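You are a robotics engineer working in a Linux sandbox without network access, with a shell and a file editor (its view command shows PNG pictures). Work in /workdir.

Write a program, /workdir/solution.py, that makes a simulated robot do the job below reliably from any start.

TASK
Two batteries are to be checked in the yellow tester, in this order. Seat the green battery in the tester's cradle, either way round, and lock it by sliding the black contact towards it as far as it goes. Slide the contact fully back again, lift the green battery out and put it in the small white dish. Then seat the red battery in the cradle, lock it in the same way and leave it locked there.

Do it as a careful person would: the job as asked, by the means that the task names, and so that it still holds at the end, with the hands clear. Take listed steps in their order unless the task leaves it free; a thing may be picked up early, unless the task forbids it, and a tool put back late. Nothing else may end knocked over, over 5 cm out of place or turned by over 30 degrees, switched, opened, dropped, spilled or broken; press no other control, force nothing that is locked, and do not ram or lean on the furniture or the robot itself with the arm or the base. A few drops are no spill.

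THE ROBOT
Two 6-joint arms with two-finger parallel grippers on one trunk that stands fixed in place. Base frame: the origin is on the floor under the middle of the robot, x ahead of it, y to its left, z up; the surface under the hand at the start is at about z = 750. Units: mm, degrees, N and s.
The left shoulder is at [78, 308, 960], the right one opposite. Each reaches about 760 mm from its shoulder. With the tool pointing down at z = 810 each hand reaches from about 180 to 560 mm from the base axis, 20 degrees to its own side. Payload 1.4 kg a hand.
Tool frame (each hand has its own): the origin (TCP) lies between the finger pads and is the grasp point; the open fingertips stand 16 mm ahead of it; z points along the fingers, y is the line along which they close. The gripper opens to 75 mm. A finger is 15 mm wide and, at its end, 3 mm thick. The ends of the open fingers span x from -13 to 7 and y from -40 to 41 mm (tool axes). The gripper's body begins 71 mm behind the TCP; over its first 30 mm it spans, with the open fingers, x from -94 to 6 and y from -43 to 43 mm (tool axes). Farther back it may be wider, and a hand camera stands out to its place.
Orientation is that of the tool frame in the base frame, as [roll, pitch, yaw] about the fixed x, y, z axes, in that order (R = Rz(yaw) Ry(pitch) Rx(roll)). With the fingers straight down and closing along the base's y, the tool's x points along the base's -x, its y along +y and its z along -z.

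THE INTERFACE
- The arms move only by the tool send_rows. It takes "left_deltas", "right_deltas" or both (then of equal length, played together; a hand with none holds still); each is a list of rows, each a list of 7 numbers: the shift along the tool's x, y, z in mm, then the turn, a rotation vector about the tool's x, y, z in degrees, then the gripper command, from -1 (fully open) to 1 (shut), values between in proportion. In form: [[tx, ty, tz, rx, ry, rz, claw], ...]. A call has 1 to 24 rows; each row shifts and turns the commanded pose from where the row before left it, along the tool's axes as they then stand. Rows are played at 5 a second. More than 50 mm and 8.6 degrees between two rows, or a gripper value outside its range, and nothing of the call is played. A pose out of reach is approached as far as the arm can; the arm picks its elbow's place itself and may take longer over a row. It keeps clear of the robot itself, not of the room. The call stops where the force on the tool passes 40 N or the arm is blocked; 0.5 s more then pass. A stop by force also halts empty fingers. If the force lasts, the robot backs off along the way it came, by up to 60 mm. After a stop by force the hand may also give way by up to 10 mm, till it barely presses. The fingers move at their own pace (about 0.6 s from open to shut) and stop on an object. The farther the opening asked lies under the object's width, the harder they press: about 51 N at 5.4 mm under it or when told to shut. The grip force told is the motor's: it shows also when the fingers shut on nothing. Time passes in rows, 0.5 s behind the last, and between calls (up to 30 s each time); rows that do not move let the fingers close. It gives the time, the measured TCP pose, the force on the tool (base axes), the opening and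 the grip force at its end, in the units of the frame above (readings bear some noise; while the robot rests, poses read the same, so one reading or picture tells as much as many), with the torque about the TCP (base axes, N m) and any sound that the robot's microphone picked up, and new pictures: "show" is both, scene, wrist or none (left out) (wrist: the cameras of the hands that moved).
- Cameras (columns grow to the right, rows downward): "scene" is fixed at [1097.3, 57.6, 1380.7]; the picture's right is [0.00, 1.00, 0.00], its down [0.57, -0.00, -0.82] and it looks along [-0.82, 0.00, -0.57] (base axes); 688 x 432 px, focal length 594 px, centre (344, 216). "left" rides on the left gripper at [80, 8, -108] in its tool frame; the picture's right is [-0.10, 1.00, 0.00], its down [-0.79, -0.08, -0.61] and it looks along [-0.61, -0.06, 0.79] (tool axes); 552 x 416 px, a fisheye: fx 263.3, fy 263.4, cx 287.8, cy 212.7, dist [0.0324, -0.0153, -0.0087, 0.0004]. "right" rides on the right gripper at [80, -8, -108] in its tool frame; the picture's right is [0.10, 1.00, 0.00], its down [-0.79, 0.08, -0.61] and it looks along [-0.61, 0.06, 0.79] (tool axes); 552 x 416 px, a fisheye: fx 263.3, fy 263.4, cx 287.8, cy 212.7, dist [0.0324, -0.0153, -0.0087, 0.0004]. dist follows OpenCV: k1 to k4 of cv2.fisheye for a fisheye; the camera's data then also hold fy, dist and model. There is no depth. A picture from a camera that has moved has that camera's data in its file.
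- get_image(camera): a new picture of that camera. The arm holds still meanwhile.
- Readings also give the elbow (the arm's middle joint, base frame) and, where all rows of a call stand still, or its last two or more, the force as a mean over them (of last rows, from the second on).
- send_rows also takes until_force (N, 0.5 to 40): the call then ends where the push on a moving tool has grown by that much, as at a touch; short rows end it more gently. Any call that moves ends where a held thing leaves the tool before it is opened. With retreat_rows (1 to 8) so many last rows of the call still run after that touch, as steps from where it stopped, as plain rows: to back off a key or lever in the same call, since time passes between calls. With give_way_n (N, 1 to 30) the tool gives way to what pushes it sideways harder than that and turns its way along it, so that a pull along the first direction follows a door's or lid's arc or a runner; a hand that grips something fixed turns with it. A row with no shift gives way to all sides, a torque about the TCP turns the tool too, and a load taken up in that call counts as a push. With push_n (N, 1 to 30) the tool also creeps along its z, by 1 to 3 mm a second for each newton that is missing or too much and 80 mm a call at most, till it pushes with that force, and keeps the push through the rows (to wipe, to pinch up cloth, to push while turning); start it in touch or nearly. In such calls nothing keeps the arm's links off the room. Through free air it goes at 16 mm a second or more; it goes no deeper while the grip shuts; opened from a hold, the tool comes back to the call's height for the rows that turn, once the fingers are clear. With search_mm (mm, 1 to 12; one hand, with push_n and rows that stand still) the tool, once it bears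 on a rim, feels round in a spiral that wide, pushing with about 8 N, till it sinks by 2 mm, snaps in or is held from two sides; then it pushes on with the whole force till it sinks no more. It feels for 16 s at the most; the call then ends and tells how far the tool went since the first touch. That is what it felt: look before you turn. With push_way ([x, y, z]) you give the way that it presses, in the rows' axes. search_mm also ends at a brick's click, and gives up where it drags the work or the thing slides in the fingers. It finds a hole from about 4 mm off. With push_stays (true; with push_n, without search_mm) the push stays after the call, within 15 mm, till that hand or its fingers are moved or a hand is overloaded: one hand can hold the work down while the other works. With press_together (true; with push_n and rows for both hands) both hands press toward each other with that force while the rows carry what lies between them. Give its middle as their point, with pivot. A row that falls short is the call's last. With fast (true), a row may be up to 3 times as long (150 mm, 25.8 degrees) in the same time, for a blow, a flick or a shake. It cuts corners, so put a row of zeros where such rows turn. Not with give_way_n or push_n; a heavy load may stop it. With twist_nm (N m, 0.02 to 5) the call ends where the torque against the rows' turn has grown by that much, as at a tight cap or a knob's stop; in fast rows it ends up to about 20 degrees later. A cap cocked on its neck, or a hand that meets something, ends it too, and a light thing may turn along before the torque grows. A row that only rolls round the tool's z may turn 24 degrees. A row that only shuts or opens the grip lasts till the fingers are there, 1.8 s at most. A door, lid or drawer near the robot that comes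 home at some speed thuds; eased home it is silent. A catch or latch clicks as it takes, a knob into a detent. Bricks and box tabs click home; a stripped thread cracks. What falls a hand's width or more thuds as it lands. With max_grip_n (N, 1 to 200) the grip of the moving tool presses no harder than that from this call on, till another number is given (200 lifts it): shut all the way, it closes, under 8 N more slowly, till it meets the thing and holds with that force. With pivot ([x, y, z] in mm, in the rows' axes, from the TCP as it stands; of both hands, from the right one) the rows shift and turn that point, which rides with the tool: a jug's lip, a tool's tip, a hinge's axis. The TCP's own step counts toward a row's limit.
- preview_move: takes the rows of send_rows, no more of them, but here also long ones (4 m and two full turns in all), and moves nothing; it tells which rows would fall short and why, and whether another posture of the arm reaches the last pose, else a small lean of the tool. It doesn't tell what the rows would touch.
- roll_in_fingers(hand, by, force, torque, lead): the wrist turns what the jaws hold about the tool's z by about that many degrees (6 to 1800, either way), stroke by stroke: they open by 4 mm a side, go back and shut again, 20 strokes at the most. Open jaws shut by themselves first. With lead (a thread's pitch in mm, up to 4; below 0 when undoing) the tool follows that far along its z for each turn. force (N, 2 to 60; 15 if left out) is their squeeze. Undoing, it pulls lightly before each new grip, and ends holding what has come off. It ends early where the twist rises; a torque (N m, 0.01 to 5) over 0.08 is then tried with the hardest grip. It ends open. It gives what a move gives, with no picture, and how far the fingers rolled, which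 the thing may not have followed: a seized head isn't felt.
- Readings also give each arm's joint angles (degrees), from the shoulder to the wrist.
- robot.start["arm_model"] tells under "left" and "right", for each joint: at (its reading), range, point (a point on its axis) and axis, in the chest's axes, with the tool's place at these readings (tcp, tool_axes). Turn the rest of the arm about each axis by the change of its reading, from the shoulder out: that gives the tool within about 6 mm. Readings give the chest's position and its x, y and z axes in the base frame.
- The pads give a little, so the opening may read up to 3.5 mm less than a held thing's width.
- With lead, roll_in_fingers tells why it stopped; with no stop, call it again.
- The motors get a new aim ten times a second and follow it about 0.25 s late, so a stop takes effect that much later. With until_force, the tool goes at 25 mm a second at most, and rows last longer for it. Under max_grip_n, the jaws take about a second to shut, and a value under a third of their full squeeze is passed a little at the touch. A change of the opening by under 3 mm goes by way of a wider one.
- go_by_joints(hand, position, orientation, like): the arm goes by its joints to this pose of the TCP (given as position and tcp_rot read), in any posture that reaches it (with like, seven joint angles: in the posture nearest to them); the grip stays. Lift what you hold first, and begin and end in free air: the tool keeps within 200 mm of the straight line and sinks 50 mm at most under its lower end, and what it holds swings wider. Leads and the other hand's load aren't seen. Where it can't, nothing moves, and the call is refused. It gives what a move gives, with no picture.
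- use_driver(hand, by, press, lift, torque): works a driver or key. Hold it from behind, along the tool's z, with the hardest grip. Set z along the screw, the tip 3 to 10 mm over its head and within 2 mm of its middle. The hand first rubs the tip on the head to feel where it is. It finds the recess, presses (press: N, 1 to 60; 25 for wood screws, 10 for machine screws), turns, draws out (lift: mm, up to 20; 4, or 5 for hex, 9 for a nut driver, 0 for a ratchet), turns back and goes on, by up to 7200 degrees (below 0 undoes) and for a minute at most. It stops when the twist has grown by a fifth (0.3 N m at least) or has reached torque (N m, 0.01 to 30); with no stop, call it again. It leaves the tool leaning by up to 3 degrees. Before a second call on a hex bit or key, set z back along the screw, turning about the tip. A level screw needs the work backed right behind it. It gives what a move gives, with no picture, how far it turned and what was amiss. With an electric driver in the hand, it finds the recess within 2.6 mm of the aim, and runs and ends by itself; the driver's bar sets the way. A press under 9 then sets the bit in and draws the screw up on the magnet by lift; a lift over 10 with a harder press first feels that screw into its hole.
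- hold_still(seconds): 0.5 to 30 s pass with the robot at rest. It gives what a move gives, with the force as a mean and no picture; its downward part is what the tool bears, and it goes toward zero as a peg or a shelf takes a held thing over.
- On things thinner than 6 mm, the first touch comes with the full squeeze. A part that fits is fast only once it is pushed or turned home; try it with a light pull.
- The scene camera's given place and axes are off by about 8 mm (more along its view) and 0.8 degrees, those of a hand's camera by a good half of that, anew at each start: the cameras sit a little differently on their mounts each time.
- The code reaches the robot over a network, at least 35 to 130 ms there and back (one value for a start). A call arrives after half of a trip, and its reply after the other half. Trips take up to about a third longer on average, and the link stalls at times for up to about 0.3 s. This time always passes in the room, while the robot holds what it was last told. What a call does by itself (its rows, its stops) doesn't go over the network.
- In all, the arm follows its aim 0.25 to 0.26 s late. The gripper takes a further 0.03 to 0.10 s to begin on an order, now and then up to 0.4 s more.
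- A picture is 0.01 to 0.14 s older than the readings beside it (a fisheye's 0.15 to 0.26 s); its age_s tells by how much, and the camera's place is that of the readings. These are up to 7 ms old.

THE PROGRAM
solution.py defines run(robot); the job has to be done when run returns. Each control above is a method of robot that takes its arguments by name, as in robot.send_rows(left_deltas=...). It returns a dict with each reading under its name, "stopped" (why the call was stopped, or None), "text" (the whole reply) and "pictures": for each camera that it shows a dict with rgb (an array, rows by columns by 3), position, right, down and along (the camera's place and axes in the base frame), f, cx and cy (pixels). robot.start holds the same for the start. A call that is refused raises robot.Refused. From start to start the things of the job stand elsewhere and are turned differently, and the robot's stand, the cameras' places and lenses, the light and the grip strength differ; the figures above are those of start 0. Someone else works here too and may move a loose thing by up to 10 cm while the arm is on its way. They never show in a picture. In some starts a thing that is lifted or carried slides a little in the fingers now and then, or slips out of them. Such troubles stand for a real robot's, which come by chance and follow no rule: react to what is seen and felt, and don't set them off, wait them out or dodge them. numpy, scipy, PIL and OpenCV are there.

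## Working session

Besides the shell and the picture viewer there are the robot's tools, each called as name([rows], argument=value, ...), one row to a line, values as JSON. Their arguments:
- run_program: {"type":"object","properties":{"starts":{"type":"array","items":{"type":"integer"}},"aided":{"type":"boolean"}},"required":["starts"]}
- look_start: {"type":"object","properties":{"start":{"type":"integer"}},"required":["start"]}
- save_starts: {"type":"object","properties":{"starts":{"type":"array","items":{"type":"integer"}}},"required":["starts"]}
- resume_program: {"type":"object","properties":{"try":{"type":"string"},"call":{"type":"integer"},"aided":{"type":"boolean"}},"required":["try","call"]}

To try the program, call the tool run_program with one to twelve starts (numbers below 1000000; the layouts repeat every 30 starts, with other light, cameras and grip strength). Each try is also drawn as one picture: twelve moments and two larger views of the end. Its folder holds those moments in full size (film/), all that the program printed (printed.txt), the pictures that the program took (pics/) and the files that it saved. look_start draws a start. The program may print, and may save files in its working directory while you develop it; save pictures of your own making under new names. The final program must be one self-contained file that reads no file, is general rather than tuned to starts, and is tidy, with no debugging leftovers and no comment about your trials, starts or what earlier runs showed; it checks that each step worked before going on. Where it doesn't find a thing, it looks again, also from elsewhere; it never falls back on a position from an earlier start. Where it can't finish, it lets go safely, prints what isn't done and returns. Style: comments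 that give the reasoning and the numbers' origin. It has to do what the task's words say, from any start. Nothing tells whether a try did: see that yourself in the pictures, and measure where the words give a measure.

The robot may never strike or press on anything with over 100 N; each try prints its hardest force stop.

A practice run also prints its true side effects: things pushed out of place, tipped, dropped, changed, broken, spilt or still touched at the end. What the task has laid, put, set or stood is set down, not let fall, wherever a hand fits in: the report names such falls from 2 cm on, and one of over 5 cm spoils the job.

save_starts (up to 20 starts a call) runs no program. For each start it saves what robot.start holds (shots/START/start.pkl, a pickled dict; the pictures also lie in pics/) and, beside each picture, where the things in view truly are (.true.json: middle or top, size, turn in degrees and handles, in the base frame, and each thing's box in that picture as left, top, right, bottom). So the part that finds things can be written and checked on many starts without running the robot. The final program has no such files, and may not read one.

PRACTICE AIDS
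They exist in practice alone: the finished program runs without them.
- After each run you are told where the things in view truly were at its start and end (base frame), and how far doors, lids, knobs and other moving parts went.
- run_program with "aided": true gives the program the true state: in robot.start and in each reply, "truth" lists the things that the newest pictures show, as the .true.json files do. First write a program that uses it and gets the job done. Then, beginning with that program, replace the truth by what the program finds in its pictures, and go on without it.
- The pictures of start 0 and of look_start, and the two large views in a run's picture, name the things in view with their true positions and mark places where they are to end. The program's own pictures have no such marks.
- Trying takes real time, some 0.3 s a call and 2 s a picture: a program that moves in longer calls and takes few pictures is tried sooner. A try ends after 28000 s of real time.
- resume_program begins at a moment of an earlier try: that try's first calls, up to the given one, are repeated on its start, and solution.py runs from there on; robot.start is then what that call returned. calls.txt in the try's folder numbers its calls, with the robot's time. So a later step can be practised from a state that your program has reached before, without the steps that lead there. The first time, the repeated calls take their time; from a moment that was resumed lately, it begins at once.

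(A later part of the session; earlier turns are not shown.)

```bash
cd /workdir; cat src/c_arm.py dev/log.py dev/e3.py dev/vis0.py dev/t_scene.py
```

```text
# ---------------------------------------------------------------- the arms

class Chain:
    """An arm's kinematics, from the robot's own model, with the fingertips as its end."""

    def __init__(self, start, side):
        model = start["arm_model"][side]
        chest, axes = np.array(start["chest position"]), np.array(start["chest axes"])
        self.used = np.linalg.norm(model["axis"], axis=1) > 0.5
        self.home = np.array(model["at"])[self.used]
        self.limits = np.array(model["range"])[self.used]
        self.points = np.array(model["point"])[self.used] @ axes + chest
        self.axes = unit(np.array(model["axis"])[self.used] @ axes)
        self.rot = Rotation.from_matrix((np.array(model["tool_axes"]) @ axes).T).as_matrix()
        self.tip = np.array(model["tcp"]) @ axes + chest + TIP_AHEAD * self.rot[:, 2]

    def forward(self, joints):
        """The fingertips' pose, and the Jacobian per degree with 1 degree counted as 4 mm."""
        rot, shift, points, axes = np.eye(3), np.zeros(3), [], []
        for point, axis, step in zip(self.points, self.axes, turn(self.axes * (joints - self.home)[:, None])):
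            points.append(rot @ point + shift)
            axes.append(rot @ axis)
            shift, rot = shift + rot @ (point - step @ point), rot @ step
        tip, axes = rot @ self.tip + shift, np.array(axes)
        return tip, rot @ self.rot, np.vstack([np.radians(np.cross(axes, tip - points)).T, 4 * axes.T])

    def inverse(self, tip, rot, seed, margin=1.0):
        """Joint angles for a pose, at least margin degrees from their ends, or None."""
        joints = np.array(seed, float)
        for _ in range(40):
            at, turned, jacobian = self.forward(joints)
            miss = np.concatenate([tip - at, 4 * rotvec_of(rot @ turned.T)])
            if np.linalg.norm(miss) < 0.05:
                joints[-1] = wrap(joints[-1])
                inside = (joints > self.limits[:, 0] + margin) & (joints < self.limits[:, 1] - margin)
                return joints if inside.all() else None
            step = np.linalg.solve(jacobian.T @ jacobian + 0.005 * np.eye(6), jacobian.T @ miss)
            joints += step * min(1, 25 / np.abs(step).max())
            joints[2] = np.clip(joints[2], 8, 170)  # keeps the elbow up
        return None


class Arm:
    """Moves one hand to true poses of the middle between its fingertips, and looks with it."""

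    # Friction holds each joint back by about this many degrees behind its command (measured
    # by moving to and fro), so the command is led by as much in the direction of travel.
    SLACK = np.array([0.2, 0.9, 0.65, 0.45, 0.4, 0.42])

    def __init__(self, robot, side):
        self.robot, self.side = robot, side
        self.chain = Chain(robot.start, side)
        self.error_shift, self.error_rot = np.zeros(3), np.eye(3)
        self.note(robot.start)
        self.aim = self.joints.copy()
        self.opening_asked = self.opening
        picture = robot.start["pictures"][side]
        given = View(picture)
        self.given_mount = (given.eye - self.tip) @ self.rot, self.rot.T @ given.rot
        self.mount, self.mount_support = self.given_mount, 0.0
        self.calibrate(picture)

    def note(self, reply):
        self.read_rot = Rotation.from_euler("xyz", reply[f"{self.side}_tcp_rot"], degrees=True).as_matrix()
        self.read_tip = np.array(reply[f"{self.side}_position"]) + TIP_AHEAD * self.read_rot[:, 2]
        self.joints = np.array(reply[f"{self.side}_joint angles"])[self.chain.used]
        self.opening = reply[f"{self.side}_gripper_width"]

    @property
    def tip(self):
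        return self.read_tip + self.error_shift

    @property
    def rot(self):
        return self.error_rot @ self.read_rot

    def calibrate(self, picture):
        """Find how the camera sits on the hand from where the fingers show in its picture."""
        view = View(picture, self.given_mount)
        outline = finger_outline(self.opening)
        # The guess turns about the camera, which sits off by some 3.5 mm and 0.3 degrees.
        eye = view.eye + TIP_AHEAD * Z
        outline = outline._replace(points=outline.points - eye)
        fit = fit_outline(view, darkness(view.rgb), lambda *_: outline, (view.eye, np.eye(3)),
                          [3.5, 3.5, 3.5, 0.3, 0.3, 0.3, 0], (14, 10, 6, 3, 2, 2), 12)
        if fit.support > self.mount_support:
            self.mount = eye - TIP_AHEAD * Z + (view.eye - fit.position) @ fit.rot, fit.rot.T @ view.rot
            self.mount_support = fit.support

    def picture(self):
        return self.robot.get_image(camera=self.side)["pictures"][self.side]

    def view(self, picture=None):
        picture = picture or self.picture()
        view = View(picture, (self.tip + self.rot @ self.mount[0], self.rot @ self.mount[1]))
        # Each finger as two convex pieces, and the gripper's body behind them.
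        root = np.array([[7, 36, -72], [7, 0, -72], [-75, 0, -66]])
        for side in (-1, 1):
            for piece in (FINGER[1:], np.vstack([FINGER[[0, 1, 5]], root])):
                view.hide(self.tip + ((piece + self.opening / 2 * Y) * [1, side, 1] - TIP_AHEAD * Z) @ self.rot.T)
        body = np.array([[x, y, -84] for x in (-94, 8) for y in np.linspace(-60, 60, 7)] + [[30, -40, -110], [30, 40, -110]])
        view.hide(self.tip + body @ self.rot.T)
        return view

    def correct(self, seen, known):
        """Learn the readings' error from a thing that was seen at one pose and is at another."""
        change = known[1] @ seen[1].T
        self.error_shift = known[0] + change @ (self.tip - seen[0]) - self.read_tip
        self.error_rot = change @ self.error_rot

    def solve(self, tip, rot, seed=None, margin=1.0):
        """Joint angles for a true pose, or None."""
        return self.chain.inverse(tip - self.error_shift, self.error_rot.T @ rot,
                                  self.joints if seed is None else seed, margin)

    def move(self, tip, rot=None, opening=None, pace=25.0, free=True):
        """Go straight to a pose, pace mm a row; True unless the call was cut short.

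        free says that nothing is touched on the way, so that what the joints lag behind is
        all friction.
        """
        rot = self.rot if rot is None else rot
        first = self.solve(self.tip, self.rot, margin=-5)
        last = self.solve(tip, rot)
        if first is None or last is None:
            raise Trouble(f"the {self.side} hand cannot reach {np.round(tip)}")
        length = max(np.linalg.norm(tip - self.tip) / pace, np.abs(last - first).max() / 5)
        count = int(np.ceil(1.3 * length)) + 1
        shares = np.arange(1, count + 1) / count
        path = []
        for share in shares - 0.6 * np.sin(2 * np.pi * shares) / (4 * np.pi):
            # The joints' own way decides which way round the wrist turns; the tip goes straight.
            between = first + share * (last - first)
            straight = self.chain.inverse(self.read_tip + share * (tip - self.tip),
                                          self.chain.forward(between)[1], between)
            path.append(between if straight is None else straight)
        lead = np.clip(self.aim - first, -self.SLACK, self.SLACK)
        aims = []
        for before, after in zip([first] + path, path):
            lead = np.clip(lead + 20 * (after - before), -self.SLACK, self.SLACK)
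            aims.append(after + lead)
        done = self.play(aims, opening)
        if free:
            # Keeps the reckoned command from drifting away from the robot's own.
            moved = np.abs(self.joints - first) > 0.3
            likely = np.where(moved, lead, np.clip(self.aim - self.joints, -self.SLACK, self.SLACK))
            self.aim += 0.5 * (self.joints + likely - self.aim)
        return done

    def play(self, aims, opening=None):
        """Send joint commands as rows; True unless the call was cut short."""
        if opening is not None:
            self.opening_asked = opening
        claw = float(np.clip(1 - 2 * self.opening_asked / FULL_OPENING, -1, 1))
        rows = []
        for start, end in zip([self.aim] + aims, aims):
            rows += self.rows_between(start, end, claw)
        self.aim = aims[-1].copy()
        for k in range(0, len(rows), 24):
            reply = self.robot.send_rows(**{f"{self.side}_deltas": rows[k:k + 24]})
            self.note(reply)
            if reply["stopped"] or any("out of reach" in key for key in reply):
                self.aim = self.joints.copy()
                return False
        return True

    def rows_between(self, start, end, claw):
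        """One row from one joint command to the next, or several if that would be too long."""
        (tip, rot, _), (new_tip, new_rot, _) = self.chain.forward(start), self.chain.forward(end)
        shift = (new_tip - tip - TIP_AHEAD * (new_rot - rot)[:, 2]) @ rot
        twist = rotvec_of(rot.T @ new_rot)
        if np.linalg.norm(shift) < 45 and np.linalg.norm(twist) < 8:
            return [[*shift.tolist(), *twist.tolist(), claw]]
        middle = (start + end) / 2
        return self.rows_between(start, middle, claw) + self.rows_between(middle, end, claw)

    def settle(self, tip, rot, tolerance=1.2, **how):
        """Move to a pose and, if friction left the hand short of it, nudge it the rest."""
        for _ in range(4):
            if not self.move(tip, rot, **how):
                return False
            if np.linalg.norm((tip - self.tip) * [1, 1, 0.6]) < tolerance:
                break
        return True

    def set_opening(self, opening, rows=4):
        return self.play([self.aim] * rows, opening)

    def ease(self):
        """Take the push off whatever is touched, by commanding the joints to where they are."""
        return self.play([(self.aim + self.joints) / 2, self.joints])




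import pickle, traceback
np.set_printoptions(precision=1, suppress=True, linewidth=200)
class Log:
    def __init__(s,robot):
        s.r=robot; s.start=robot.start; s.Refused=robot.Refused; s.log=[('start',{},robot.start)]
    def __getattr__(s,n):
        f=getattr(s.r,n)
        def g(**k):
            o=f(**k); s.log.append((n,k,o)); return o
        return g
    def save(s): pickle.dump(s.log,open('log.pkl','wb'))
_move=Arm.move
def move(s,tip,rot=None,**k):
    r0=s.rot if rot is None else rot
    ok=_move(s,tip,rot,**k);o=s.robot.log[-1][2]
    print(' ',len(s.robot.log)-1,s.side[0],'to',np.array(tip),'err',s.tip-tip,'rot',rotvec_of(s.rot@r0.T),'F',o.get(s.side+'_force'),'w',s.opening,'' if ok else 'CUT '+str(o['stopped'])+str([v for k,v in o.items() if 'reach' in k]))
    return ok
Arm.move=move
_run=run
def run(robot):
    robot=Log(robot)
    try: _run(robot)
    finally: robot.save()
def run(robot):
    L,R=Arm(robot,'left'),Arm(robot,'right')
    for a in (L,R): print(a.side,a.mount[0]-a.given_mount[0],a.mount_support)
    T=robot.start['truth']; T=T['scene'] if isinstance(T,dict) and 'scene' in T else T
    T=T['things'] if isinstance(T,dict) else T
    b=[t for t in T if t['name']=='aa battery' and t['centre'][0]<600];b.sort(key=lambda t:-t['centre'][1])
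    O=np.array([t for t in T if t['name']=='tester cradle'][0]['top']);D=np.array([t for t in T if 'dish' in t['name']][0]['centre'])
    known=(O,np.eye(3))
    def fix(a,rough=False):
        pic=a.picture();v=a.view(pic);f=find_tester(v) if rough else fit_tester(v,known,False)
        if not f: print('no fit');return
        a.correct(f[:2],known);v=a.view(pic)
        s=[fit_outline(v,darkness(v.rgb),slider_outline,known,[.5,.3,.3,0,0,0,6],(8,4,2),30,m) for m in (1,13)]
        print('fix',len(robot.log)-1,round(f.support,2),round(f.seen,2),a.error_shift,rotvec_of(a.error_rot),'tip in T',a.tip-O,'slider',[(round(x.measure,1),round(x.support,2)) for x in s])
    R.move(np.array([300,-420,900]),tool_rotation(180))
    L.move(O+[0,30,110],tool_rotation(90,10));fix(L,True)
    G=np.array(b[0]['centre']);r=tool_rotation(180+b[0]['yaw'],10)
    L.move(G+[0,0,100],r,opening=38);L.picture();L.settle(G+[0,0,35],r);L.picture()
    L.move(G+[0,0,10],r,pace=8);L.picture()
    for z in (-2,-7,-12,-17): L.move(G+[0,0,z],r,pace=5,free=False)
    L.ease();print(L.tip);L.picture();L.set_opening(0);print(L.opening,L.tip);L.picture()
    L.move(G+[0,0,40],r,pace=10);L.picture()
    r=tool_rotation(90,10)
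    L.move(O+[0,0,40],r);fix(L);L.settle(O+[0,0,28],r);fix(L);L.settle(O+[0,0,12],r,pace=5);fix(L)
    for z in (4,-1,-6): L.move(O+[0,0,z],r,pace=5,free=False);fix(L)
    L.ease();fix(L);L.set_opening(24);fix(L);L.move(O+[0,0,40],r,pace=8);fix(L)
    L.move(O+[0,100,110],r);L.move(np.array([300,420,900]),tool_rotation(180))
    r=tool_rotation(-90,10)
    R.move(O+[0,-30,110],r);fix(R,True)
    R.settle(O+[0,-41,35],r,opening=30);fix(R);R.settle(O+[0,-41,13],r,pace=5);fix(R)
    R.set_opening(0);print(R.opening);fix(R)
    p=R.tip
    for y in (5,10,15,20,25,30,35): R.move(p+[0,y,0],r,pace=4,free=False);fix(R)
    R.ease();fix(R);R.set_opening(30);fix(R);p=R.tip
    R.move(p+[0,0,30],r,pace=8);fix(R)
    R.settle(O+[0,-28,13],r,pace=5);fix(R);R.set_opening(0);p=R.tip
    for y in (5,10,15,20,25,30): R.move(p-[0,y,0],r,pace=4,free=False);fix(R)
    R.ease();R.set_opening(30);R.move(R.tip+[0,0,25],r,pace=8);fix(R)
    R.settle(O+[0,5,30],r,opening=21);fix(R)
    for z in (10,4,-1,-6): R.move(O+[0,5,z],r,pace=5,free=False);fix(R)
    R.ease();R.set_opening(0);print(R.opening);fix(R)
    R.move(O+[0,5,35],r,pace=8);fix(R)
    r=tool_rotation(200,10)
    R.move(D+[0,0,45],r);R.picture();R.settle(D+[0,0,25],r);R.picture()
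    for z in (5,-3,-8): R.move(D+[0,0,z],r,pace=5,free=False)
    R.ease();R.picture();R.set_opening(25);R.move(D+[0,0,50],r,pace=8);R.picture()
    o=robot.go_by_joints(hand='right',position=robot.log[-2][2]['right_position'],orientation=robot.log[-2][2]['right_tcp_rot']);print(robot.log[-3][2]['right_position'],o['right_position'],o['time_s'],robot.log[-3][2]['time_s'])
    R.note(o);R.aim=R.joints.copy()
    G=np.array(b[1]['centre']);r=tool_rotation(180+b[1]['yaw'],10)
    R.move(G+[0,0,60],r,opening=38);R.picture();R.settle(G+[0,0,35],r);R.picture()
    for z in (0,-7,-14): R.move(G+[0,0,z],r,pace=5,free=False)
    R.ease();R.picture();R.set_opening(0);R.picture();R.move(G+[0,0,40],r,pace=8);R.picture()
    r=tool_rotation(-90,10)
    R.move(O+[0,0,40],r);fix(R);R.settle(O+[0,0,28],r);fix(R)
    for z in (4,-4): R.move(O+[0,0,z],r,pace=5,free=False);fix(R)
    R.ease();R.set_opening(24);fix(R);R.move(O+[0,0,40],r,pace=8);fix(R);robot.get_image(camera='scene')
import numpy as np, cv2, pickle
from scipy.optimize import least_squares
from scipy.ndimage import map_coordinates, gaussian_filter
from scipy.spatial.transform import Rotation as Rot
def rv(v): return Rot.from_rotvec(v).as_matrix()
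class Cam:
    def __init__(s,pic):
        s.rgb=pic['rgb'].astype(np.float32); s.p=np.array(pic['position'],float)
        s.R=Rot.from_matrix(np.c_[pic['right'],pic['down'],pic['along']]).as_matrix()
        s.f=np.array([pic['f'],pic.get('fy',pic['f'])]); s.c=np.array([pic['cx'],pic['cy']]); s.k=pic.get('dist')
    def pix(s,X):
        if s.k is None: return X[...,:2]/X[...,2:]*s.f+s.c
        r=np.maximum(np.hypot(X[...,0],X[...,1]),1e-9); t=np.arctan2(r,X[...,2])
        td=t*np.polyval([*s.k[::-1],1],t*t)
        return X[...,:2]*(td/r)[...,None]*s.f+s.c
    def proj(s,X): return s.pix((np.asarray(X,float)-s.p)@s.R)
    def ray(s,uv):
        a=(np.asarray(uv,float)-s.c)/s.f
        if s.k is None: d=np.concatenate([a,np.ones(a.shape[:-1]+(1,))],-1)
        else:
            td=np.maximum(np.linalg.norm(a,axis=-1),1e-9);t=td
            for _ in range(8): t=td/np.polyval([*s.k[::-1],1],t*t)
            d=np.concatenate([a*(np.sin(t)/td)[...,None],np.cos(t)[...,None]],-1)
        return d/np.linalg.norm(d,axis=-1,keepdims=True)@s.R.T
    def on(s,uv,z):
        d=s.ray(uv); return s.p+d*((z-s.p[2])/d[...,2:])
def pose(o,h='right'): return np.array(o[h+'_position']),Rot.from_euler('xyz',o[h+'_tcp_rot'],degrees=True).as_matrix()
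def shots(path):
    out=[];last=None
    for n,a,o in pickle.load(open(path,'rb')):
        if 'time_s' in o: last=o
        if n!='start':
            for c,p in o.get('pictures',{}).items(): out.append((c,p,last,o))
    return out
import sys,pickle,json,time
exec(open('src/a_head.py').read()+open('src/b_vision.py').read())
np.set_printoptions(precision=1,suppress=True,linewidth=200)
import glob
for i in sorted(int(p.split('/')[1]) for p in glob.glob('shots/*')):
    if len(sys.argv)>1 and i<int(sys.argv[1]): continue
    s=pickle.load(open(f'shots/{i}/start.pkl','rb'));T=json.load(open(f'shots/{i}/pics/000_scene.true.json'))['things']
    b=[t for t in T if t['name']=='aa battery' and t['centre'][0]<600];b.sort(key=lambda t:-t['centre'][1])
    cr=[t for t in T if t['name']=='tester cradle'][0];d=[t for t in T if 'dish' in t['name']][0]
    v=View(s['pictures']['scene']);t0=time.time()
    f=find_tester(v);o=[i]
    off=np.zeros(3)
    if f:
        p=v.eye+(f.position-v.eye)*(DECK_Z-v.eye[2])/(f.position[2]-v.eye[2]);off=p-cr['top'];o+=['T',off[:2],round(heading(f.rot[:,0]),1),round(f.support,2)]
    else: o+=['NO TESTER']
    for c,t in zip(('green','red'),b):
        r=find_battery(v,c,757)
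        o+=[c,(r[0]-t['centre']-off)[:2],round(wrap(r[1]-t['yaw'],180))] if r else ['NO '+c]
    r=find_dish(v);o+=['dish',(r[0]-d['centre']-off)[:2],round(wrap(heading(r[1][:,0])-d['yaw'],90)),round(find_dish.score)] if r else ['NO DISH']
    print(*o,round(time.time()-t0,1))
```

```bash
cd /workdir; cat dev/mont.py; ls runs/005_start0 runs/005_start0/pics | head -100; cat runs/005_start0/printed.txt | cut -c1-200
```

```text
import sys
from PIL import Image
out,cols,sc=sys.argv[1],int(sys.argv[2]),float(sys.argv[3]);fs=sys.argv[4:]
w,h=int(552*sc),int(416*sc)
im=Image.new('RGB',(w*cols,h*((len(fs)+cols-1)//cols)))
for k,f in enumerate(fs): im.paste(Image.open(f).resize((w,h),Image.LANCZOS),(w*(k%cols),h*(k//cols)))
im.save(out)
runs/005_start0:
calls.txt
film
film.png
log.pkl
pics
printed.txt
solution.py

runs/005_start0/pics:
000_left.json
000_left.png
000_right.json
000_right.png
000_scene.json
000_scene.png
005_left.json
005_left.png
008_left.json
008_left.png
013_left.json
013_left.png
016_left.json
016_left.png
023_left.json
023_left.png
025_left.json
025_left.png
027_left.json
027_left.png
030_left.json
030_left.png
036_left.json
036_left.png
040_left.json
040_left.png
042_left.json
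042_left.png
044_left.json
044_left.png
047_left.json
047_left.png
049_left.json
049_left.png
051_left.json
051_left.png
054_left.json
054_left.png
059_right.json
059_right.png
062_right.json
062_right.png
064_right.json
064_right.png
067_right.json
067_right.png
069_right.json
069_right.png
071_right.json
071_right.png
074_right.json
074_right.png
076_right.json
076_right.png
078_right.json
078_right.png
081_right.json
081_right.png
083_right.json
083_right.png
085_right.json
085_right.png
088_right.json
088_right.png
090_right.json
090_right.png
096_right.json
096_right.png
100_right.json
100_right.png
102_right.json
102_right.png
104_right.json
104_right.png
107_right.json
107_right.png
109_right.json
109_right.png
111_right.json
111_right.png
116_right.json
116_right.png
119_right.json
119_right.png
122_right.json
122_right.png
124_right.json
124_right.png
126_right.json
126_right.png
left [-1.8 -0.1  0.1] 1.0
right [1.6 5.2 2.9] 0.890625
  1 r to [ 300 -420  900] err [ 0.1 -1.2 -0.9] rot [-0.5  0.3  0.2] F [-3.8, 1.9, -0.8] w 75.0 
  3 l to [421. -17. 874.] err [-0.5  0.1 -0.9] rot [ 0.1  0.1 -0.1] F [-8.6, 8.5, -2.5] w 75.0 
fix 4 0.95 1.0 [ 2.  10.7 -4.6] [3.3 0.5 0.3] tip in T [  1.5  40.9 104.5] slider [(np.float64(1.0), np.float64(0.97)), (np.float64(10.0), np.float64(0.68))]
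  5 l to [479. 154. 857.] err [-0.6  1.1 -0.9] rot [ 0.2 -0.1  0.3] F [3.6, -1.6, -0.9] w 38.1 
  7 l to [479. 154. 792.] err [-2.2 -1.7 -2.4] rot [-0.4  0.4 -0.3] F [-4.2, 0.5, 2.3] w 38.1 
  8 l to [479. 154. 792.] err [-0.3  1.8  1.8] rot [0.5 0.  0.5] F [0.0, 0.4, -1.8] w 38.1 
  9 l to [479. 154. 792.] err [-0.3 -1.4 -1.7] rot [-0.2 -0.1 -0.4] F [-1.7, 0.3, 1.6] w 38.1 
  10 l to [479. 154. 792.] err [2.  1.3 3.4] rot [ 0.1 -0.2 -0. ] F [-2.8, 1.0, -1.3] w 38.1 
  12 l to [479. 154. 767.] err [-1.7 -0.7 -2.2] rot [-0.1  0.  -0. ] F [0.9, -0.6, 1.9] w 38.1 
  14 l to [479. 154. 755.] err [-1.4  2.6 -2.2] rot [0.3 0.4 0.2] F [-4.1, 1.8, 1.4] w 38.1 
  15 l to [479. 154. 750.] err [-1.6 -0.3 -1.3] rot [-0.1  0.5 -0.1] F [0.0, -0.2, 3.0] w 38.1 
  16 l to [479. 154. 745.] err [-0.8  1.4  3. ] rot [0.1 0.4 0.5] F [-0.8, -0.4, 3.8] w 38.1 
  17 l to [479. 154. 740.] err [-1.7 -0.8  7.9] rot [-0.1  0.4 -0.2] F [1.3, 0.7, 6.5] w 38.1 
[476.8 153.9 749.2]
13.2 [476.7 153.7 749. ]
  22 l to [479. 154. 797.] err [1.7 1.6 0.2] rot [ 0.1 -0.2  0.3] F [3.4, -1.8, -2.8] w 13.0 
  24 l to [421. -47. 804.] err [ 0.6 -0.8  0.1] rot [-0.2  0.4  0.1] F [-9.7, 9.4, -0.2] w 13.0 
fix 25 0.94 0.88 [ 3.1 12.5 -3.7] [3.4 0.9 0.3] tip in T [ 1.7  1.  41.1] slider [(np.float64(3.5), np.float64(0.31)), (np.float64(12.8), np.float64(0.22))]
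  26 l to [421. -47. 792.] err [-0.4  2.1 -2. ] rot [0.2 0.1 0.1] F [6.0, -4.9, -0.5] w 13.0 
  27 l to [421. -47. 792.] err [ 0. -1.  2.] rot [-0.1  0.1 -0. ] F [-6.8, 7.4, 0.7] w 13.0 
  28 l to [421. -47. 792.] err [ 0.4  2.8 -1.2] rot [0.2 0.1 0.3] F [8.1, -7.8, -2.1] w 13.0 
  29 l to [421. -47. 792.] err [-0.9  0.1 -1.1] rot [-0.   0.2 -0.1] F [-4.9, 4.8, 0.7] w 13.0 
fix 30 0.95 0.86 [ 3.5 12.3 -3.7] [3.3 1.  0.2] tip in T [-0.5 -0.1 26.8] slider [(np.float64(-6.6), np.float64(0.09)), (np.float64(17.4), np.float64(0.21))]
  31 l to [421. -47. 776.] err [-1.3  1.1 -1.5] rot [0.2 0.1 0.2] F [0.0, -0.5, 0.7] w 13.0 
  32 l to [421. -47. 776.] err [0.8 0.7 0.8] rot [ 0.   0.3 -0.1] F [-7.7, 6.2, 0.5] w 13.0 
fix 33 0.93 0.83 [ 2.  10.8 -3.8] [3.5 0.9 0. ] tip in T [-0.7 -0.9 12.8] slider [(np.float64(0.3), np.float64(0.45)), (np.float64(8.5), np.float64(0.08))]
  34 l to [421. -47. 768.] err [ 0.6 -1.1  2.1] rot [-0.1 -0.1  0.1] F [4.2, -4.2, 3.7] w 13.0 
fix 35 0.93 0.81 [ 1.4 10.6 -3.7] [ 3.5  0.9 -0.1] tip in T [ 0.  -1.3  6.2] slider [(np.float64(0.3), np.float64(0.5)), (np.float64(9.4), np.float64(0.47))]
  36 l to [421. -47. 763.] err [ 0.1 -0.7  6.4] rot [-0.2 -0.2 -0.1] F [-3.6, 2.4, 3.8] w 13.0 
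fix 37 0.91 0.81 [ 1.4 10.  -2.8] [ 3.4  1.  -0.1] tip in T [ 0.  -1.3  6.2] slider [(np.float64(0.3), np.float64(0.5)), (np.float64(9.4), np.float64(0.5))]
  38 l to [421. -47. 758.] err [ 0.3 -1.5 12. ] rot [-0.4 -0.4  0. ] F [4.7, -6.1, 7.4] w 13.0 
fix 39 0.92 0.81 [ 1.1 10.2 -2.7] [ 3.5  1.1 -0.1] tip in T [ 0.  -1.3  6.2] slider [(np.float64(0.3), np.float64(0.5)), (np.float64(9.4), np.float64(0.5))]
fix 41 0.95 0.81 [ 1.8 11.  -4.1] [3.5 1.  0. ] tip in T [ 0.  -1.3  6.3] slider [(np.float64(0.3), np.float64(0.5)), (np.float64(9.4), np.float64(0.5))]
fix 43 0.95 0.82 [ 2.  11.1 -4.4] [3.7 0.8 0.1] tip in T [ 0.9 -1.8  6.4] slider [(np.float64(0.7), np.float64(0.74)), (np.float64(9.3), np.float64(0.59))]
  44 l to [421. -47. 804.] err [ 1.6 -1.1  5.1] rot [-0.6 -0.4 -0. ] F [-5.7, 5.0, -2.1] w 24.2 
fix 45 0.91 0.9 [ 0.8 10.3 -6.2] [ 3.6  0.7 -0.1] tip in T [ 0.4 -1.8 43.3] slider [(np.float64(0.6), np.float64(0.71)), (np.float64(9.7), np.float64(0.59))]
  46 l to [421.  53. 874.] err [-0.1  1.7 -2.1] rot [ 0.4  0.1 -0.1] F [1.7, -1.6, 0.3] w 24.2 
  47 l to [300 420 900] err [-1.   0.6 -1.7] rot [-0.1  0.4  0.1] F [0.3, -1.1, -1.3] w 24.2 
  48 r to [421. -77. 874.] err [ 0.2  0.8 -0.2] rot [-0.   0.2  0.2] F [-8.3, -5.9, -2.4] w 75.0 
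fix 49 0.97 1.0 [-3.9  2.3 -1.2] [ 2.2 -1.7 -1.3] tip in T [ -3.7 -27.  108.6] slider [(np.float64(0.2), np.float64(0.79)), (np.float64(16.2), np.float64(0.35))]
  50 r to [421. -88. 799.] err [-0.1  0.2 -0.7] rot [-0.1 -0.1 -0.3] F [0.2, 0.5, 2.0] w 30.4 
fix 51 0.89 0.62 [-2.7  4.2  0.5] [ 2.  -0.5 -1. ] tip in T [  1.1 -38.9  36.1] slider [(np.float64(0.5), np.float64(0.79)), (np.float64(13.8), np.float64(0.38))]
  52 r to [421. -88. 777.] err [-0.2 -0.8 -1.2] rot [-0.2  0.4 -0. ] F [-1.2, -0.7, 2.0] w 30.4 
fix 53 0.86 0.45 [-3.1  3.6  0.7] [ 2.  -0.6 -1. ] tip in T [ -0.5 -42.3  12. ] slider [(np.float64(0.5), np.float64(0.88)), (np.float64(11.3), np.float64(0.44))]
14.1
fix 55 0.87 0.47 [-4.1  5.8 -1.3] [-3.5 -4.5 -3. ] tip in T [ -1.2 -40.3   8.8] slider [(np.float64(0.7), np.float64(1.0)), (np.float64(10.2), np.float64(0.14))]
  56 r to [419.8 -82.3 772.8] err [ 0.5 -4.   3.5] rot [-1.  -0.4 -0.7] F [-4.9, -1.8, 2.2] w 14.1 
fix 57 0.91 0.53 [-3.3  5.8 -2.9] [-2.5 -4.  -2.2] tip in T [  0.1 -39.3  10.7] slider [(np.float64(3.9), np.float64(0.87)), (np.float64(12.4), np.float64(0.12))]
  58 r to [419.8 -77.3 772.8] err [ 1.2 -2.5  1.6] rot [-0.5 -0.3 -0.4] F [-3.8, -3.6, 1.5] w 14.1 
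fix 59 0.89 0.55 [-3.1  1.4 -2.7] [-1.8 -3.3 -1.6] tip in T [  0.2 -37.3  10.7] slider [(np.float64(5.9), np.float64(0.93)), (np.float64(6.0), np.float64(1.0))]
  60 r to [419.8 -72.3 772.8] err [ 1.8 -2.2  1.5] rot [-0.6 -0.4 -0.7] F [-3.9, -2.3, 0.3] w 14.1 
fix 61 0.92 0.6 [-3.6 -1.1 -2.3] [-1.1 -2.8 -0.8] tip in T [  0.1 -30.   10.7] slider [(np.float64(1.4), np.float64(0.05)), (np.float64(13.2), np.float64(1.0))]
  62 r to [419.8 -67.3 772.8] err [ 1.  -2.5  1.6] rot [-0.5 -0.2 -0.5] F [-5.7, -4.9, 1.1] w 14.1 
fix 63 0.93 0.63 [-3.3 -4.8 -2.1] [-0.5 -2.3 -0.2] tip in T [  0.2 -26.6  10.7] slider [(np.float64(1.0), np.float64(0.0)), (np.float64(16.7), np.float64(1.0))]
  64 r to [419.8 -62.3 772.8] err [ 1.6 -5.8  0.8] rot [-1.  -0.4 -1. ] F [-4.6, -5.0, 0.9] w 14.1 
fix 65 0.93 0.63 [ -3.6 -10.1  -1.1] [ 0.6 -1.7  0.9] tip in T [  0.1 -26.5  10.6] slider [(np.float64(1.0), np.float64(0.0)), (np.float64(16.7), np.float64(1.0))]
  66 r to [419.8 -57.3 772.8] err [ 0.4 -7.4  1.4] rot [-1.  -0.  -0.6] F [-5.3, -4.9, 0.7] w 14.1 
fix 67 0.93 0.63 [ -2.7 -18.8  -0.8] [ 1.6 -1.5  1.7] tip in T [  0.1 -26.5  10.6] slider [(np.float64(1.0), np.float64(0.0)), (np.float64(16.7), np.float64(1.0))]
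  68 r to [419.8 -52.3 772.8] err [ 2.2 -4.6  2.5] rot [-0.6 -0.3 -0.7] F [-3.9, -4.4, 0.2] w 14.1 
no fit
no fit
fix 73 0.9 0.53 [ -3.9 -34.5  -0.4] [1.7 0.  2.7] tip in T [  0.4 -26.3  11.9] slider [(np.float64(5.4), np.float64(0.29)), (np.float64(16.5), np.float64(0.91))]
  74 r to [421.4 -73.3 805.9] err [2.  0.9 3.2] rot [ 0.3 -0.3 -0.1] F [0.9, -0.5, -2.2] w 29.9 
fix 75 0.92 0.72 [ -4.2 -34.1  -0.8] [ 1.8 -0.2  2.7] tip in T [  2.2 -24.9  44.6] slider [(np.float64(1.0), np.float64(0.12)), (np.float64(16.4), np.float64(0.85))]
  76 r to [421. -75. 777.] err [-0.6 -0.8 -2.2] rot [-0.1  0.  -0.1] F [-0.4, -0.5, 1.0] w 29.9 
  77 r to [421. -75. 777.] err [1.4 4.3 3.9] rot [ 0.4 -0.1  0.4] F [-3.1, -3.0, 0.5] w 29.9 
  78 r to [421. -75. 777.] err [-0.1 -2.5 -2.4] rot [-0.2 -0.2 -0.3] F [6.7, 5.5, -3.1] w 29.9 
  79 r to [421. -75. 777.] err [-0.2  1.9  0.1] rot [0.  0.1 0.4] F [-0.2, -1.9, 0.2] w 29.9 
fix 80 0.87 0.55 [ -3.6 -34.9   0.1] [ 1.9 -0.3  2.6] tip in T [  0.4 -26.9  14.1] slider [(np.float64(5.0), np.float64(0.32)), (np.float64(16.4), np.float64(0.76))]
  82 r to [421.3 -78.9 778.1] err [1.5 2.5 0.6] rot [ 0.5 -0.5  0.2] F [4.8, 4.2, -0.4] w 13.9 
fix 83 0.92 0.66 [ -5.3 -32.3  -0.8] [1.4 0.  2.8] tip in T [  0.1 -26.9  13.8] slider [(np.float64(4.8), np.float64(0.09)), (np.float64(16.5), np.float64(0.88))]
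  84 r to [421.3 -83.9 778.1] err [-0.5  4.7 -0.1] rot [ 0.7 -0.1  0.2] F [6.9, 4.8, -1.2] w 13.9 
fix 85 0.89 0.62 [ -4.8 -31.5  -0.8] [0.9 0.1 2.9] tip in T [  0.2 -31.4  14. ] slider [(np.float64(0.5), np.float64(0.17)), (np.float64(12.2), np.float64(0.94))]
  86 r to [421.3 -88.9 778.1] err [-1.1  0.1 -0.7] rot [-0.4 -0.   0.2] F [4.4, 3.7, -0.8] w 13.9 
fix 87 0.88 0.53 [ -3.7 -32.3  -0.2] [1.5 0.3 3. ] tip in T [  0.3 -42.7  13.9] slider [(np.float64(0.8), np.float64(0.88)), (np.float64(6.5), np.float64(0.25))]
  88 r to [421.3 -93.9 778.1] err [0.1 3.6 0.1] rot [ 0.4 -0.3  0.3] F [1.5, 2.6, -0.4] w 13.9 
fix 89 0.88 0.54 [ -4.1 -31.4  -0.7] [0.9 0.  2.9] tip in T [ -0.  -42.5  13.7] slider [(np.float64(0.7), np.float64(0.82)), (np.float64(6.4), np.float64(0.19))]
  90 r to [421.3 -98.9 778.1] err [-0.5  7.1 -0.5] rot [ 1.1 -0.   0.4] F [3.5, 4.4, -1.6] w 13.9 
fix 91 0.88 0.54 [ -3.8 -29.2  -0.6] [-0.2 -0.2  2.8] tip in T [  0.1 -42.5  13.7] slider [(np.float64(0.7), np.float64(0.88)), (np.float64(6.3), np.float64(0.25))]
  92 r to [ 421.3 -103.9  778.1] err [-1.   5.2 -0.5] rot [1.1 0.1 0.2] F [7.0, 6.3, -2.7] w 13.9 
fix 93 0.9 0.49 [ -4.5 -17.6  -2.2] [-6.4 -4.   0.7] tip in T [ -1.4 -40.2  12. ] slider [(np.float64(0.7), np.float64(0.94)), (np.float64(6.4), np.float64(0.29))]
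  96 r to [419.  -86.5 800.9] err [0.3 1.  2.3] rot [ 0.  -0.2  0.3] F [-1.5, 0.4, -1.7] w 29.9 
fix 97 0.69 0.77 [ -5.3 -18.    2.1] [-4.7 -3.2  1.3] tip in T [ -2.6 -38.8  43.5] slider [(np.float64(1.4), np.float64(0.94)), (np.float64(7.2), np.float64(0.26))]
  98 r to [421. -42. 794.] err [-1.  -0.3 -2.3] rot [ 0.   0.3 -0.4] F [-7.7, -5.5, 0.9] w 20.9 
  99 r to [421. -42. 794.] err [ 0.1  0.4 -0.8] rot [-0.  -0.   0.3] F [1.9, -0.2, -2.3] w 20.9 
fix 100 0.95 0.9 [ -4.3 -24.    0.2] [ 1.9 -0.4  2.7] tip in T [ 1.1 -0.6 27.2] slider [(np.float64(0.4), np.float64(1.0)), (np.float64(15.8), np.float64(0.35))]
  101 r to [421. -42. 774.] err [-1.3 -0.1  0.8] rot [ 0.1  0.2 -0.2] F [0.5, 0.0, 0.0] w 20.9 
fix 102 0.95 0.8 [ -4.8 -24.   -0.5] [ 2.2 -0.2  2.6] tip in T [-1.8  4.9 10.1] slider [(np.float64(0.1), np.float64(0.91)), (np.float64(12.8), np.float64(0.29))]
  103 r to [421. -42. 768.] err [1.5 2.3 2.2] rot [ 0.3 -0.4 -0. ] F [-8.7, -6.9, 1.6] w 20.9 
fix 104 0.94 0.78 [ -5.1 -23.4  -0.3] [ 2.1 -0.4  2.5] tip in T [1.1 7.9 6.4] slider [(np.float64(0.1), np.float64(0.94)), (np.float64(12.6), np.float64(0.38))]
  105 r to [421. -42. 763.] err [2.  1.6 6.9] rot [ 0.5 -0.6 -0.1] F [1.2, 1.7, 5.5] w 20.9 
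fix 106 0.94 0.78 [ -6.1 -22.1   0.1] [ 1.9 -0.5  2.7] tip in T [1.1 8.  6.3] slider [(np.float64(0.1), np.float64(0.88)), (np.float64(12.7), np.float64(0.41))]
  107 r to [421. -42. 758.] err [ 1.   2.6 11.9] rot [ 0.5 -0.8 -0. ] F [-5.5, -4.8, 6.4] w 20.9 
fix 108 0.93 0.78 [ -6.  -21.7   0.6] [ 2.  -0.5  2.9] tip in T [1.1 7.9 6.4] slider [(np.float64(0.2), np.float64(0.82)), (np.float64(5.0), np.float64(0.41))]
13.0
fix 111 0.95 0.84 [ -5.8 -22.5  -0.3] [ 2.  -0.4  2.7] tip in T [1.  7.9 6.7] slider [(np.float64(0.1), np.float64(0.97)), (np.float64(12.7), np.float64(0.38))]
  112 r to [421. -42. 799.] err [ 0.1 -1.1 -0.9] rot [-0.1 -0.1 -0.1] F [0.4, 0.2, -1.8] w 13.0 
fix 113 0.97 0.91 [ -6.5 -21.6  -1.1] [ 2.1 -0.3  2.8] tip in T [-0.6  4.8 33.3] slider [(np.float64(0.1), np.float64(0.97)), (np.float64(4.6), np.float64(0.32))]
  114 r to [ 518. -225.  802.] err [-2.2 -0.6 -1.1] rot [-0.   0.4 -0.1] F [-11.1, -1.8, 0.8] w 13.0 
  116 r to [ 518. -225.  782.] err [-3.3  0.7 -1.9] rot [-0.1  0.5  0.2] F [6.1, 1.8, 1.2] w 13.0 
  117 r to [ 518. -225.  782.] err [-0.4 -0.3 -1. ] rot [ 0.1  0.2 -0.2] F [-11.8, -2.2, 0.0] w 13.0 
  119 r to [ 518. -225.  762.] err [-1.5  0.8 -1.5] rot [-0.2  0.3  0.3] F [-0.6, -0.5, 1.8] w 13.0 
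  120 r to [ 518. -225.  754.] err [-1.7 -0.2  3.5] rot [ 0.1  0.2 -0.2] F [0.1, 0.7, 3.8] w 13.0 
  121 r to [ 518. -225.  749.] err [-1.8  1.3  8.2] rot [-0.1  0.1  0.2] F [-1.2, 0.0, 6.0] w 13.0 
  125 r to [ 518. -225.  807.] err [2.2 1.  1.4] rot [ 0.  -0.   0.1] F [7.6, 1.0, -2.9] w 24.9 
[524.1, -202.6, 825.3] [524.3, -202.6, 824.8] 147.0 146.1
  128 r to [ 408. -248.  817.] err [-0.7 -1.  -1.2] rot [0.  0.1 0.3] F [4.1, 1.3, 0.0] w 37.8 
  130 r to [ 408. -248.  792.] err [-3.4 -0.6 -2.6] rot [-0.4  0.7  0.1] F [0.4, 0.2, 1.9] w 37.8 
  131 r to [ 408. -248.  792.] err [5.4 1.4 2.8] rot [ 0.4 -0.7  0. ] F [-0.4, 0.1, -3.4] w 37.8 
  132 r to [ 408. -248.  792.] err [0.8 0.7 1.4] rot [-0.1 -0.6 -0.4] F [3.7, 0.4, -1.3] w 37.8 
  133 r to [ 408. -248.  792.] err [-1.3  0.1 -2.2] rot [-0.2  0.7  0.1] F [-2.0, -0.7, 0.1] w 37.8 
  135 r to [ 408. -248.  757.] err [-3.2  2.   4.3] rot [0.8 0.7 0.4] F [3.3, 0.9, 6.4] w 37.8 
  136 r to [ 408. -248.  750.] err [-4.3  0.5 -1.9] rot [ 0.2  0.7 -0.1] F [-2.4, -0.4, 2.9] w 37.8 
  137 r to [ 408. -248.  743.] err [-4.2  0.8  5. ] rot [0.1 0.9 0.2] F [-3.5, -0.3, 5.3] w 37.8 
  142 r to [ 408. -248.  797.] err [ 0.8 -1.3  2.6] rot [-0.1 -0.3 -0.5] F [-5.2, -0.5, -1.7] w 0.0 
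  144 r to [421. -47. 804.] err [-3.2  1.2 -1.3] rot [0.  0.6 0.7] F [-7.6, -6.6, 0.2] w 0.0 
fix 145 0.98 0.94 [ -4.3 -23.9  -0.7] [ 2.1 -0.7  2.3] tip in T [-1.1 -1.1 39.1] slider [(np.float64(0.2), np.float64(0.97)), (np.float64(0.2), np.float64(1.0))]
  146 r to [421. -47. 792.] err [-2.3 -2.4 -1.5] rot [-0.3  0.2  0.1] F [1.1, 0.0, 1.3] w 0.0 
  147 r to [421. -47. 792.] err [-0.8  1.4 -0.4] rot [-0.1  0.2  0.1] F [-4.9, -3.5, 1.1] w 0.0 
  148 r to [421. -47. 792.] err [ 0.3 -1.1 -0.9] rot [ 0.1 -0.2  0.2] F [5.2, 3.5, -0.6] w 0.0 
  149 r to [421. -47. 792.] err [-1.2  2.6  1.4] rot [ 0.2  0.1 -0.1] F [-3.2, -2.7, 0.9] w 0.0 
fix 150 0.98 0.94 [ -4.4 -24.   -0.6] [ 2.  -0.5  2.5] tip in T [-1.2  2.6 29.5] slider [(np.float64(0.1), np.float64(0.97)), (np.float64(0.1), np.float64(1.0))]
  151 r to [421. -47. 768.] err [ 0.2  0.1 -2.9] rot [ 0.  -0.   0.2] F [-0.1, 0.8, 2.2] w 0.0 
fix 152 1.0 0.86 [ -5.8 -22.2   0.1] [ 2.1 -0.3  2.8] tip in T [-1.3  2.   1.8] slider [(np.float64(0.2), np.float64(0.97)), (np.float64(14.6), np.float64(0.59))]
  153 r to [421. -47. 760.] err [-1.   1.7  5.5] rot [0.  0.1 0. ] F [-1.2, -0.6, 4.8] w 0.0 
fix 154 1.0 0.86 [ -6.  -21.9   0.3] [ 2.2 -0.3  2.9] tip in T [-1.2  2.   1.8] slider [(np.float64(0.2), np.float64(0.91)), (np.float64(14.6), np.float64(0.59))]
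fix 157 0.96 0.8 [ -4.6 -23.   -0.4] [ 1.9 -0.7  2.7] tip in T [0.1 1.9 1.9] slider [(np.float64(0.2), np.float64(0.94)), (np.float64(14.6), np.float64(0.54))]
  158 r to [421. -47. 804.] err [-1.9 -0.7 -6.1] rot [-0.3  0.2  0.1] F [-0.5, 0.7, -3.9] w 10.3 
fix 159 0.95 0.8 [ -2.5 -20.4 -32.4] [ 2.3 -1.4  2.6] tip in T [0.1 1.8 1.9] slider [(np.float64(0.2), np.float64(0.94)), (np.float64(14.5), np.float64(0.62))]
```

```bash
cd /workdir; cat > dev/dump.py <<'E'
import sys,pickle,os,cv2,numpy as np
run=sys.argv[1];log=pickle.load(open(f'runs/{run}/log.pkl','rb'))
out=sys.argv[2];cols=int(sys.argv[3]);sc=float(sys.argv[4]);ims=[]
for k in map(int,sys.argv[5:]):
    for c,p in log[k][2].get('pictures',{}).items():
        im=cv2.resize(p['rgb'][...,::-1],(int(552*sc),int(416*sc)),interpolation=cv2.INTER_CUBIC if sc>1 else cv2.INTER_AREA)
        cv2.putText(im,f'{k}',(4,16),0,0.6,(0,255,255),2);ims.append(im)
while len(ims)%cols: ims.append(ims[0]*0)
cv2.imwrite(out,np.vstack([np.hstack(ims[i:i+cols]) for i in range(0,len(ims),cols)]))
E
python dev/dump.py 005_start0 /tmp/m.png 3 1 6 11 13 19 21 23 25 30 43
```

```text
(no output)
```

View /tmp/m.png

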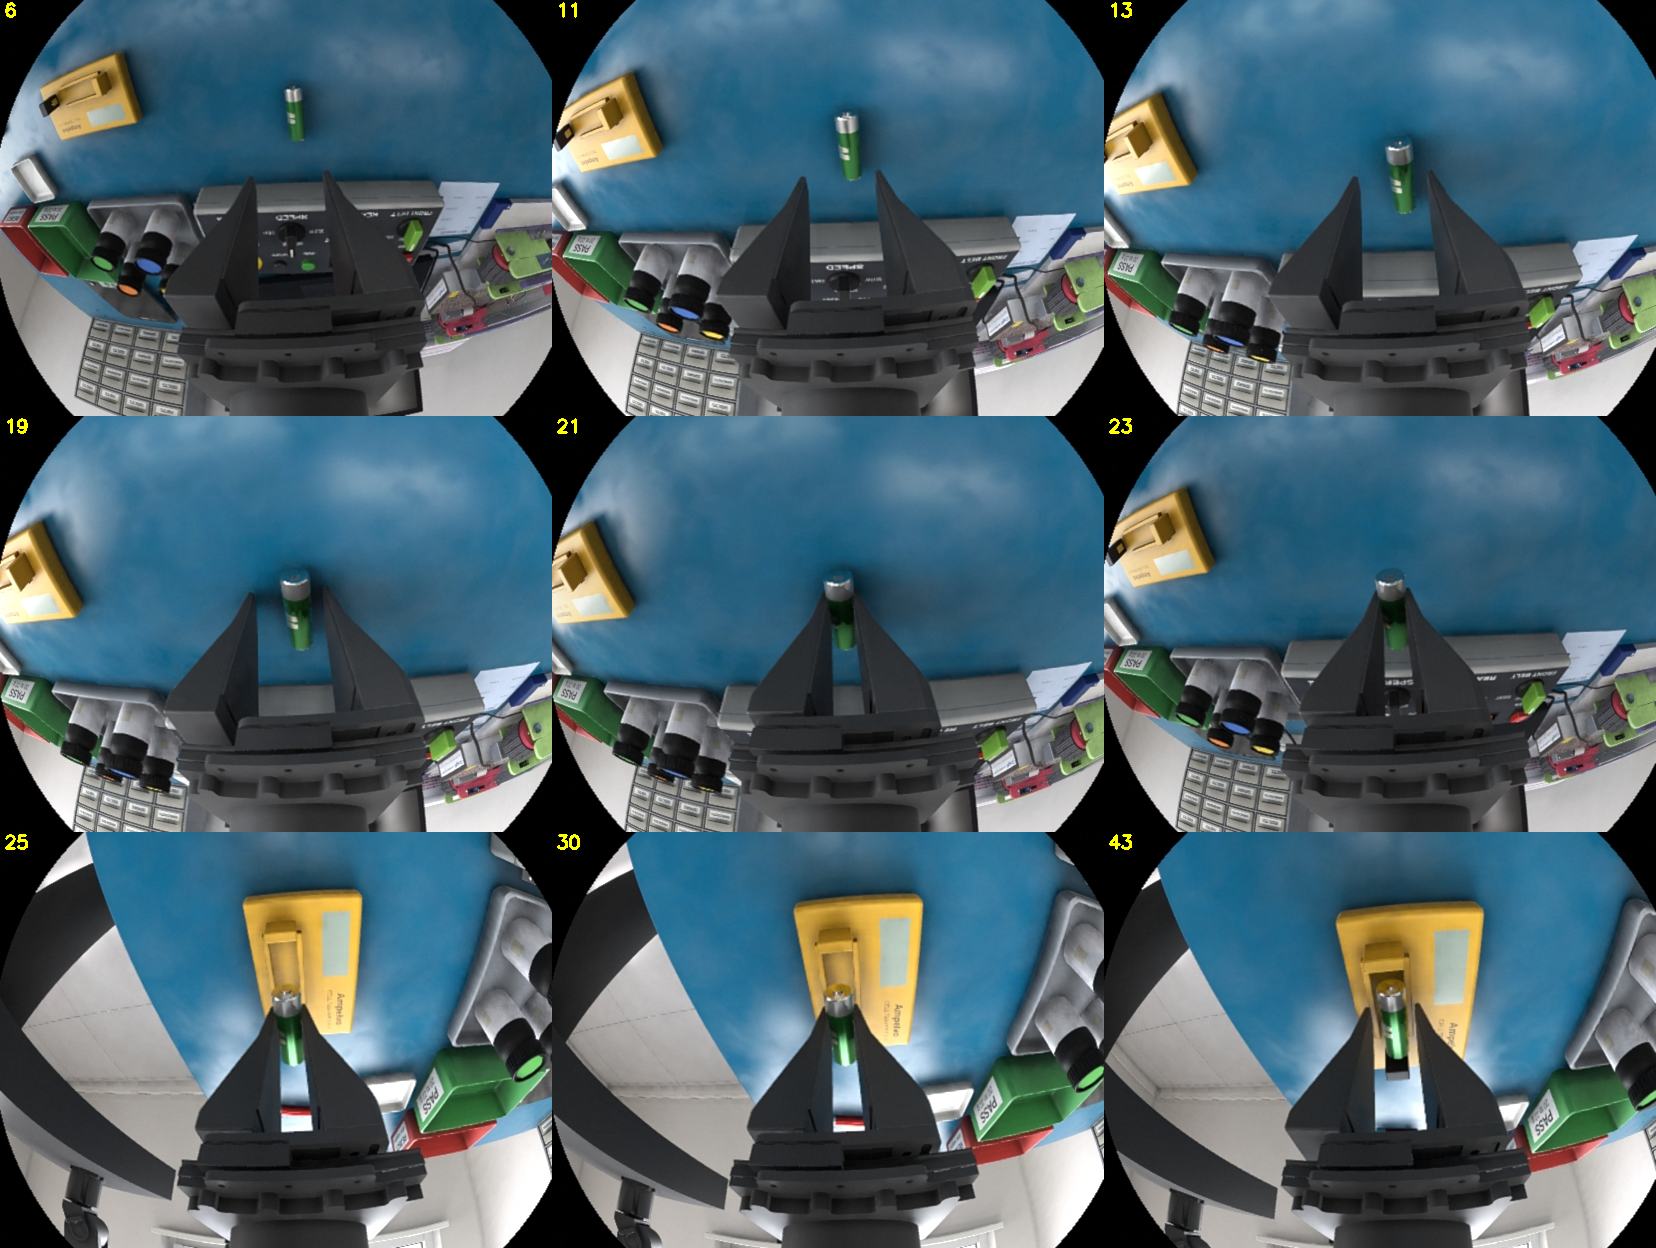

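```bash
cd /workdir; python dev/dump.py 005_start0 /tmp/m.png 3 1 49 53 55 63 100 113 115 123 126; python dev/dump.py 005_start0 /tmp/m2.png 3 0.8 45 118 129 134 139 143
```

```text
(no output)
```

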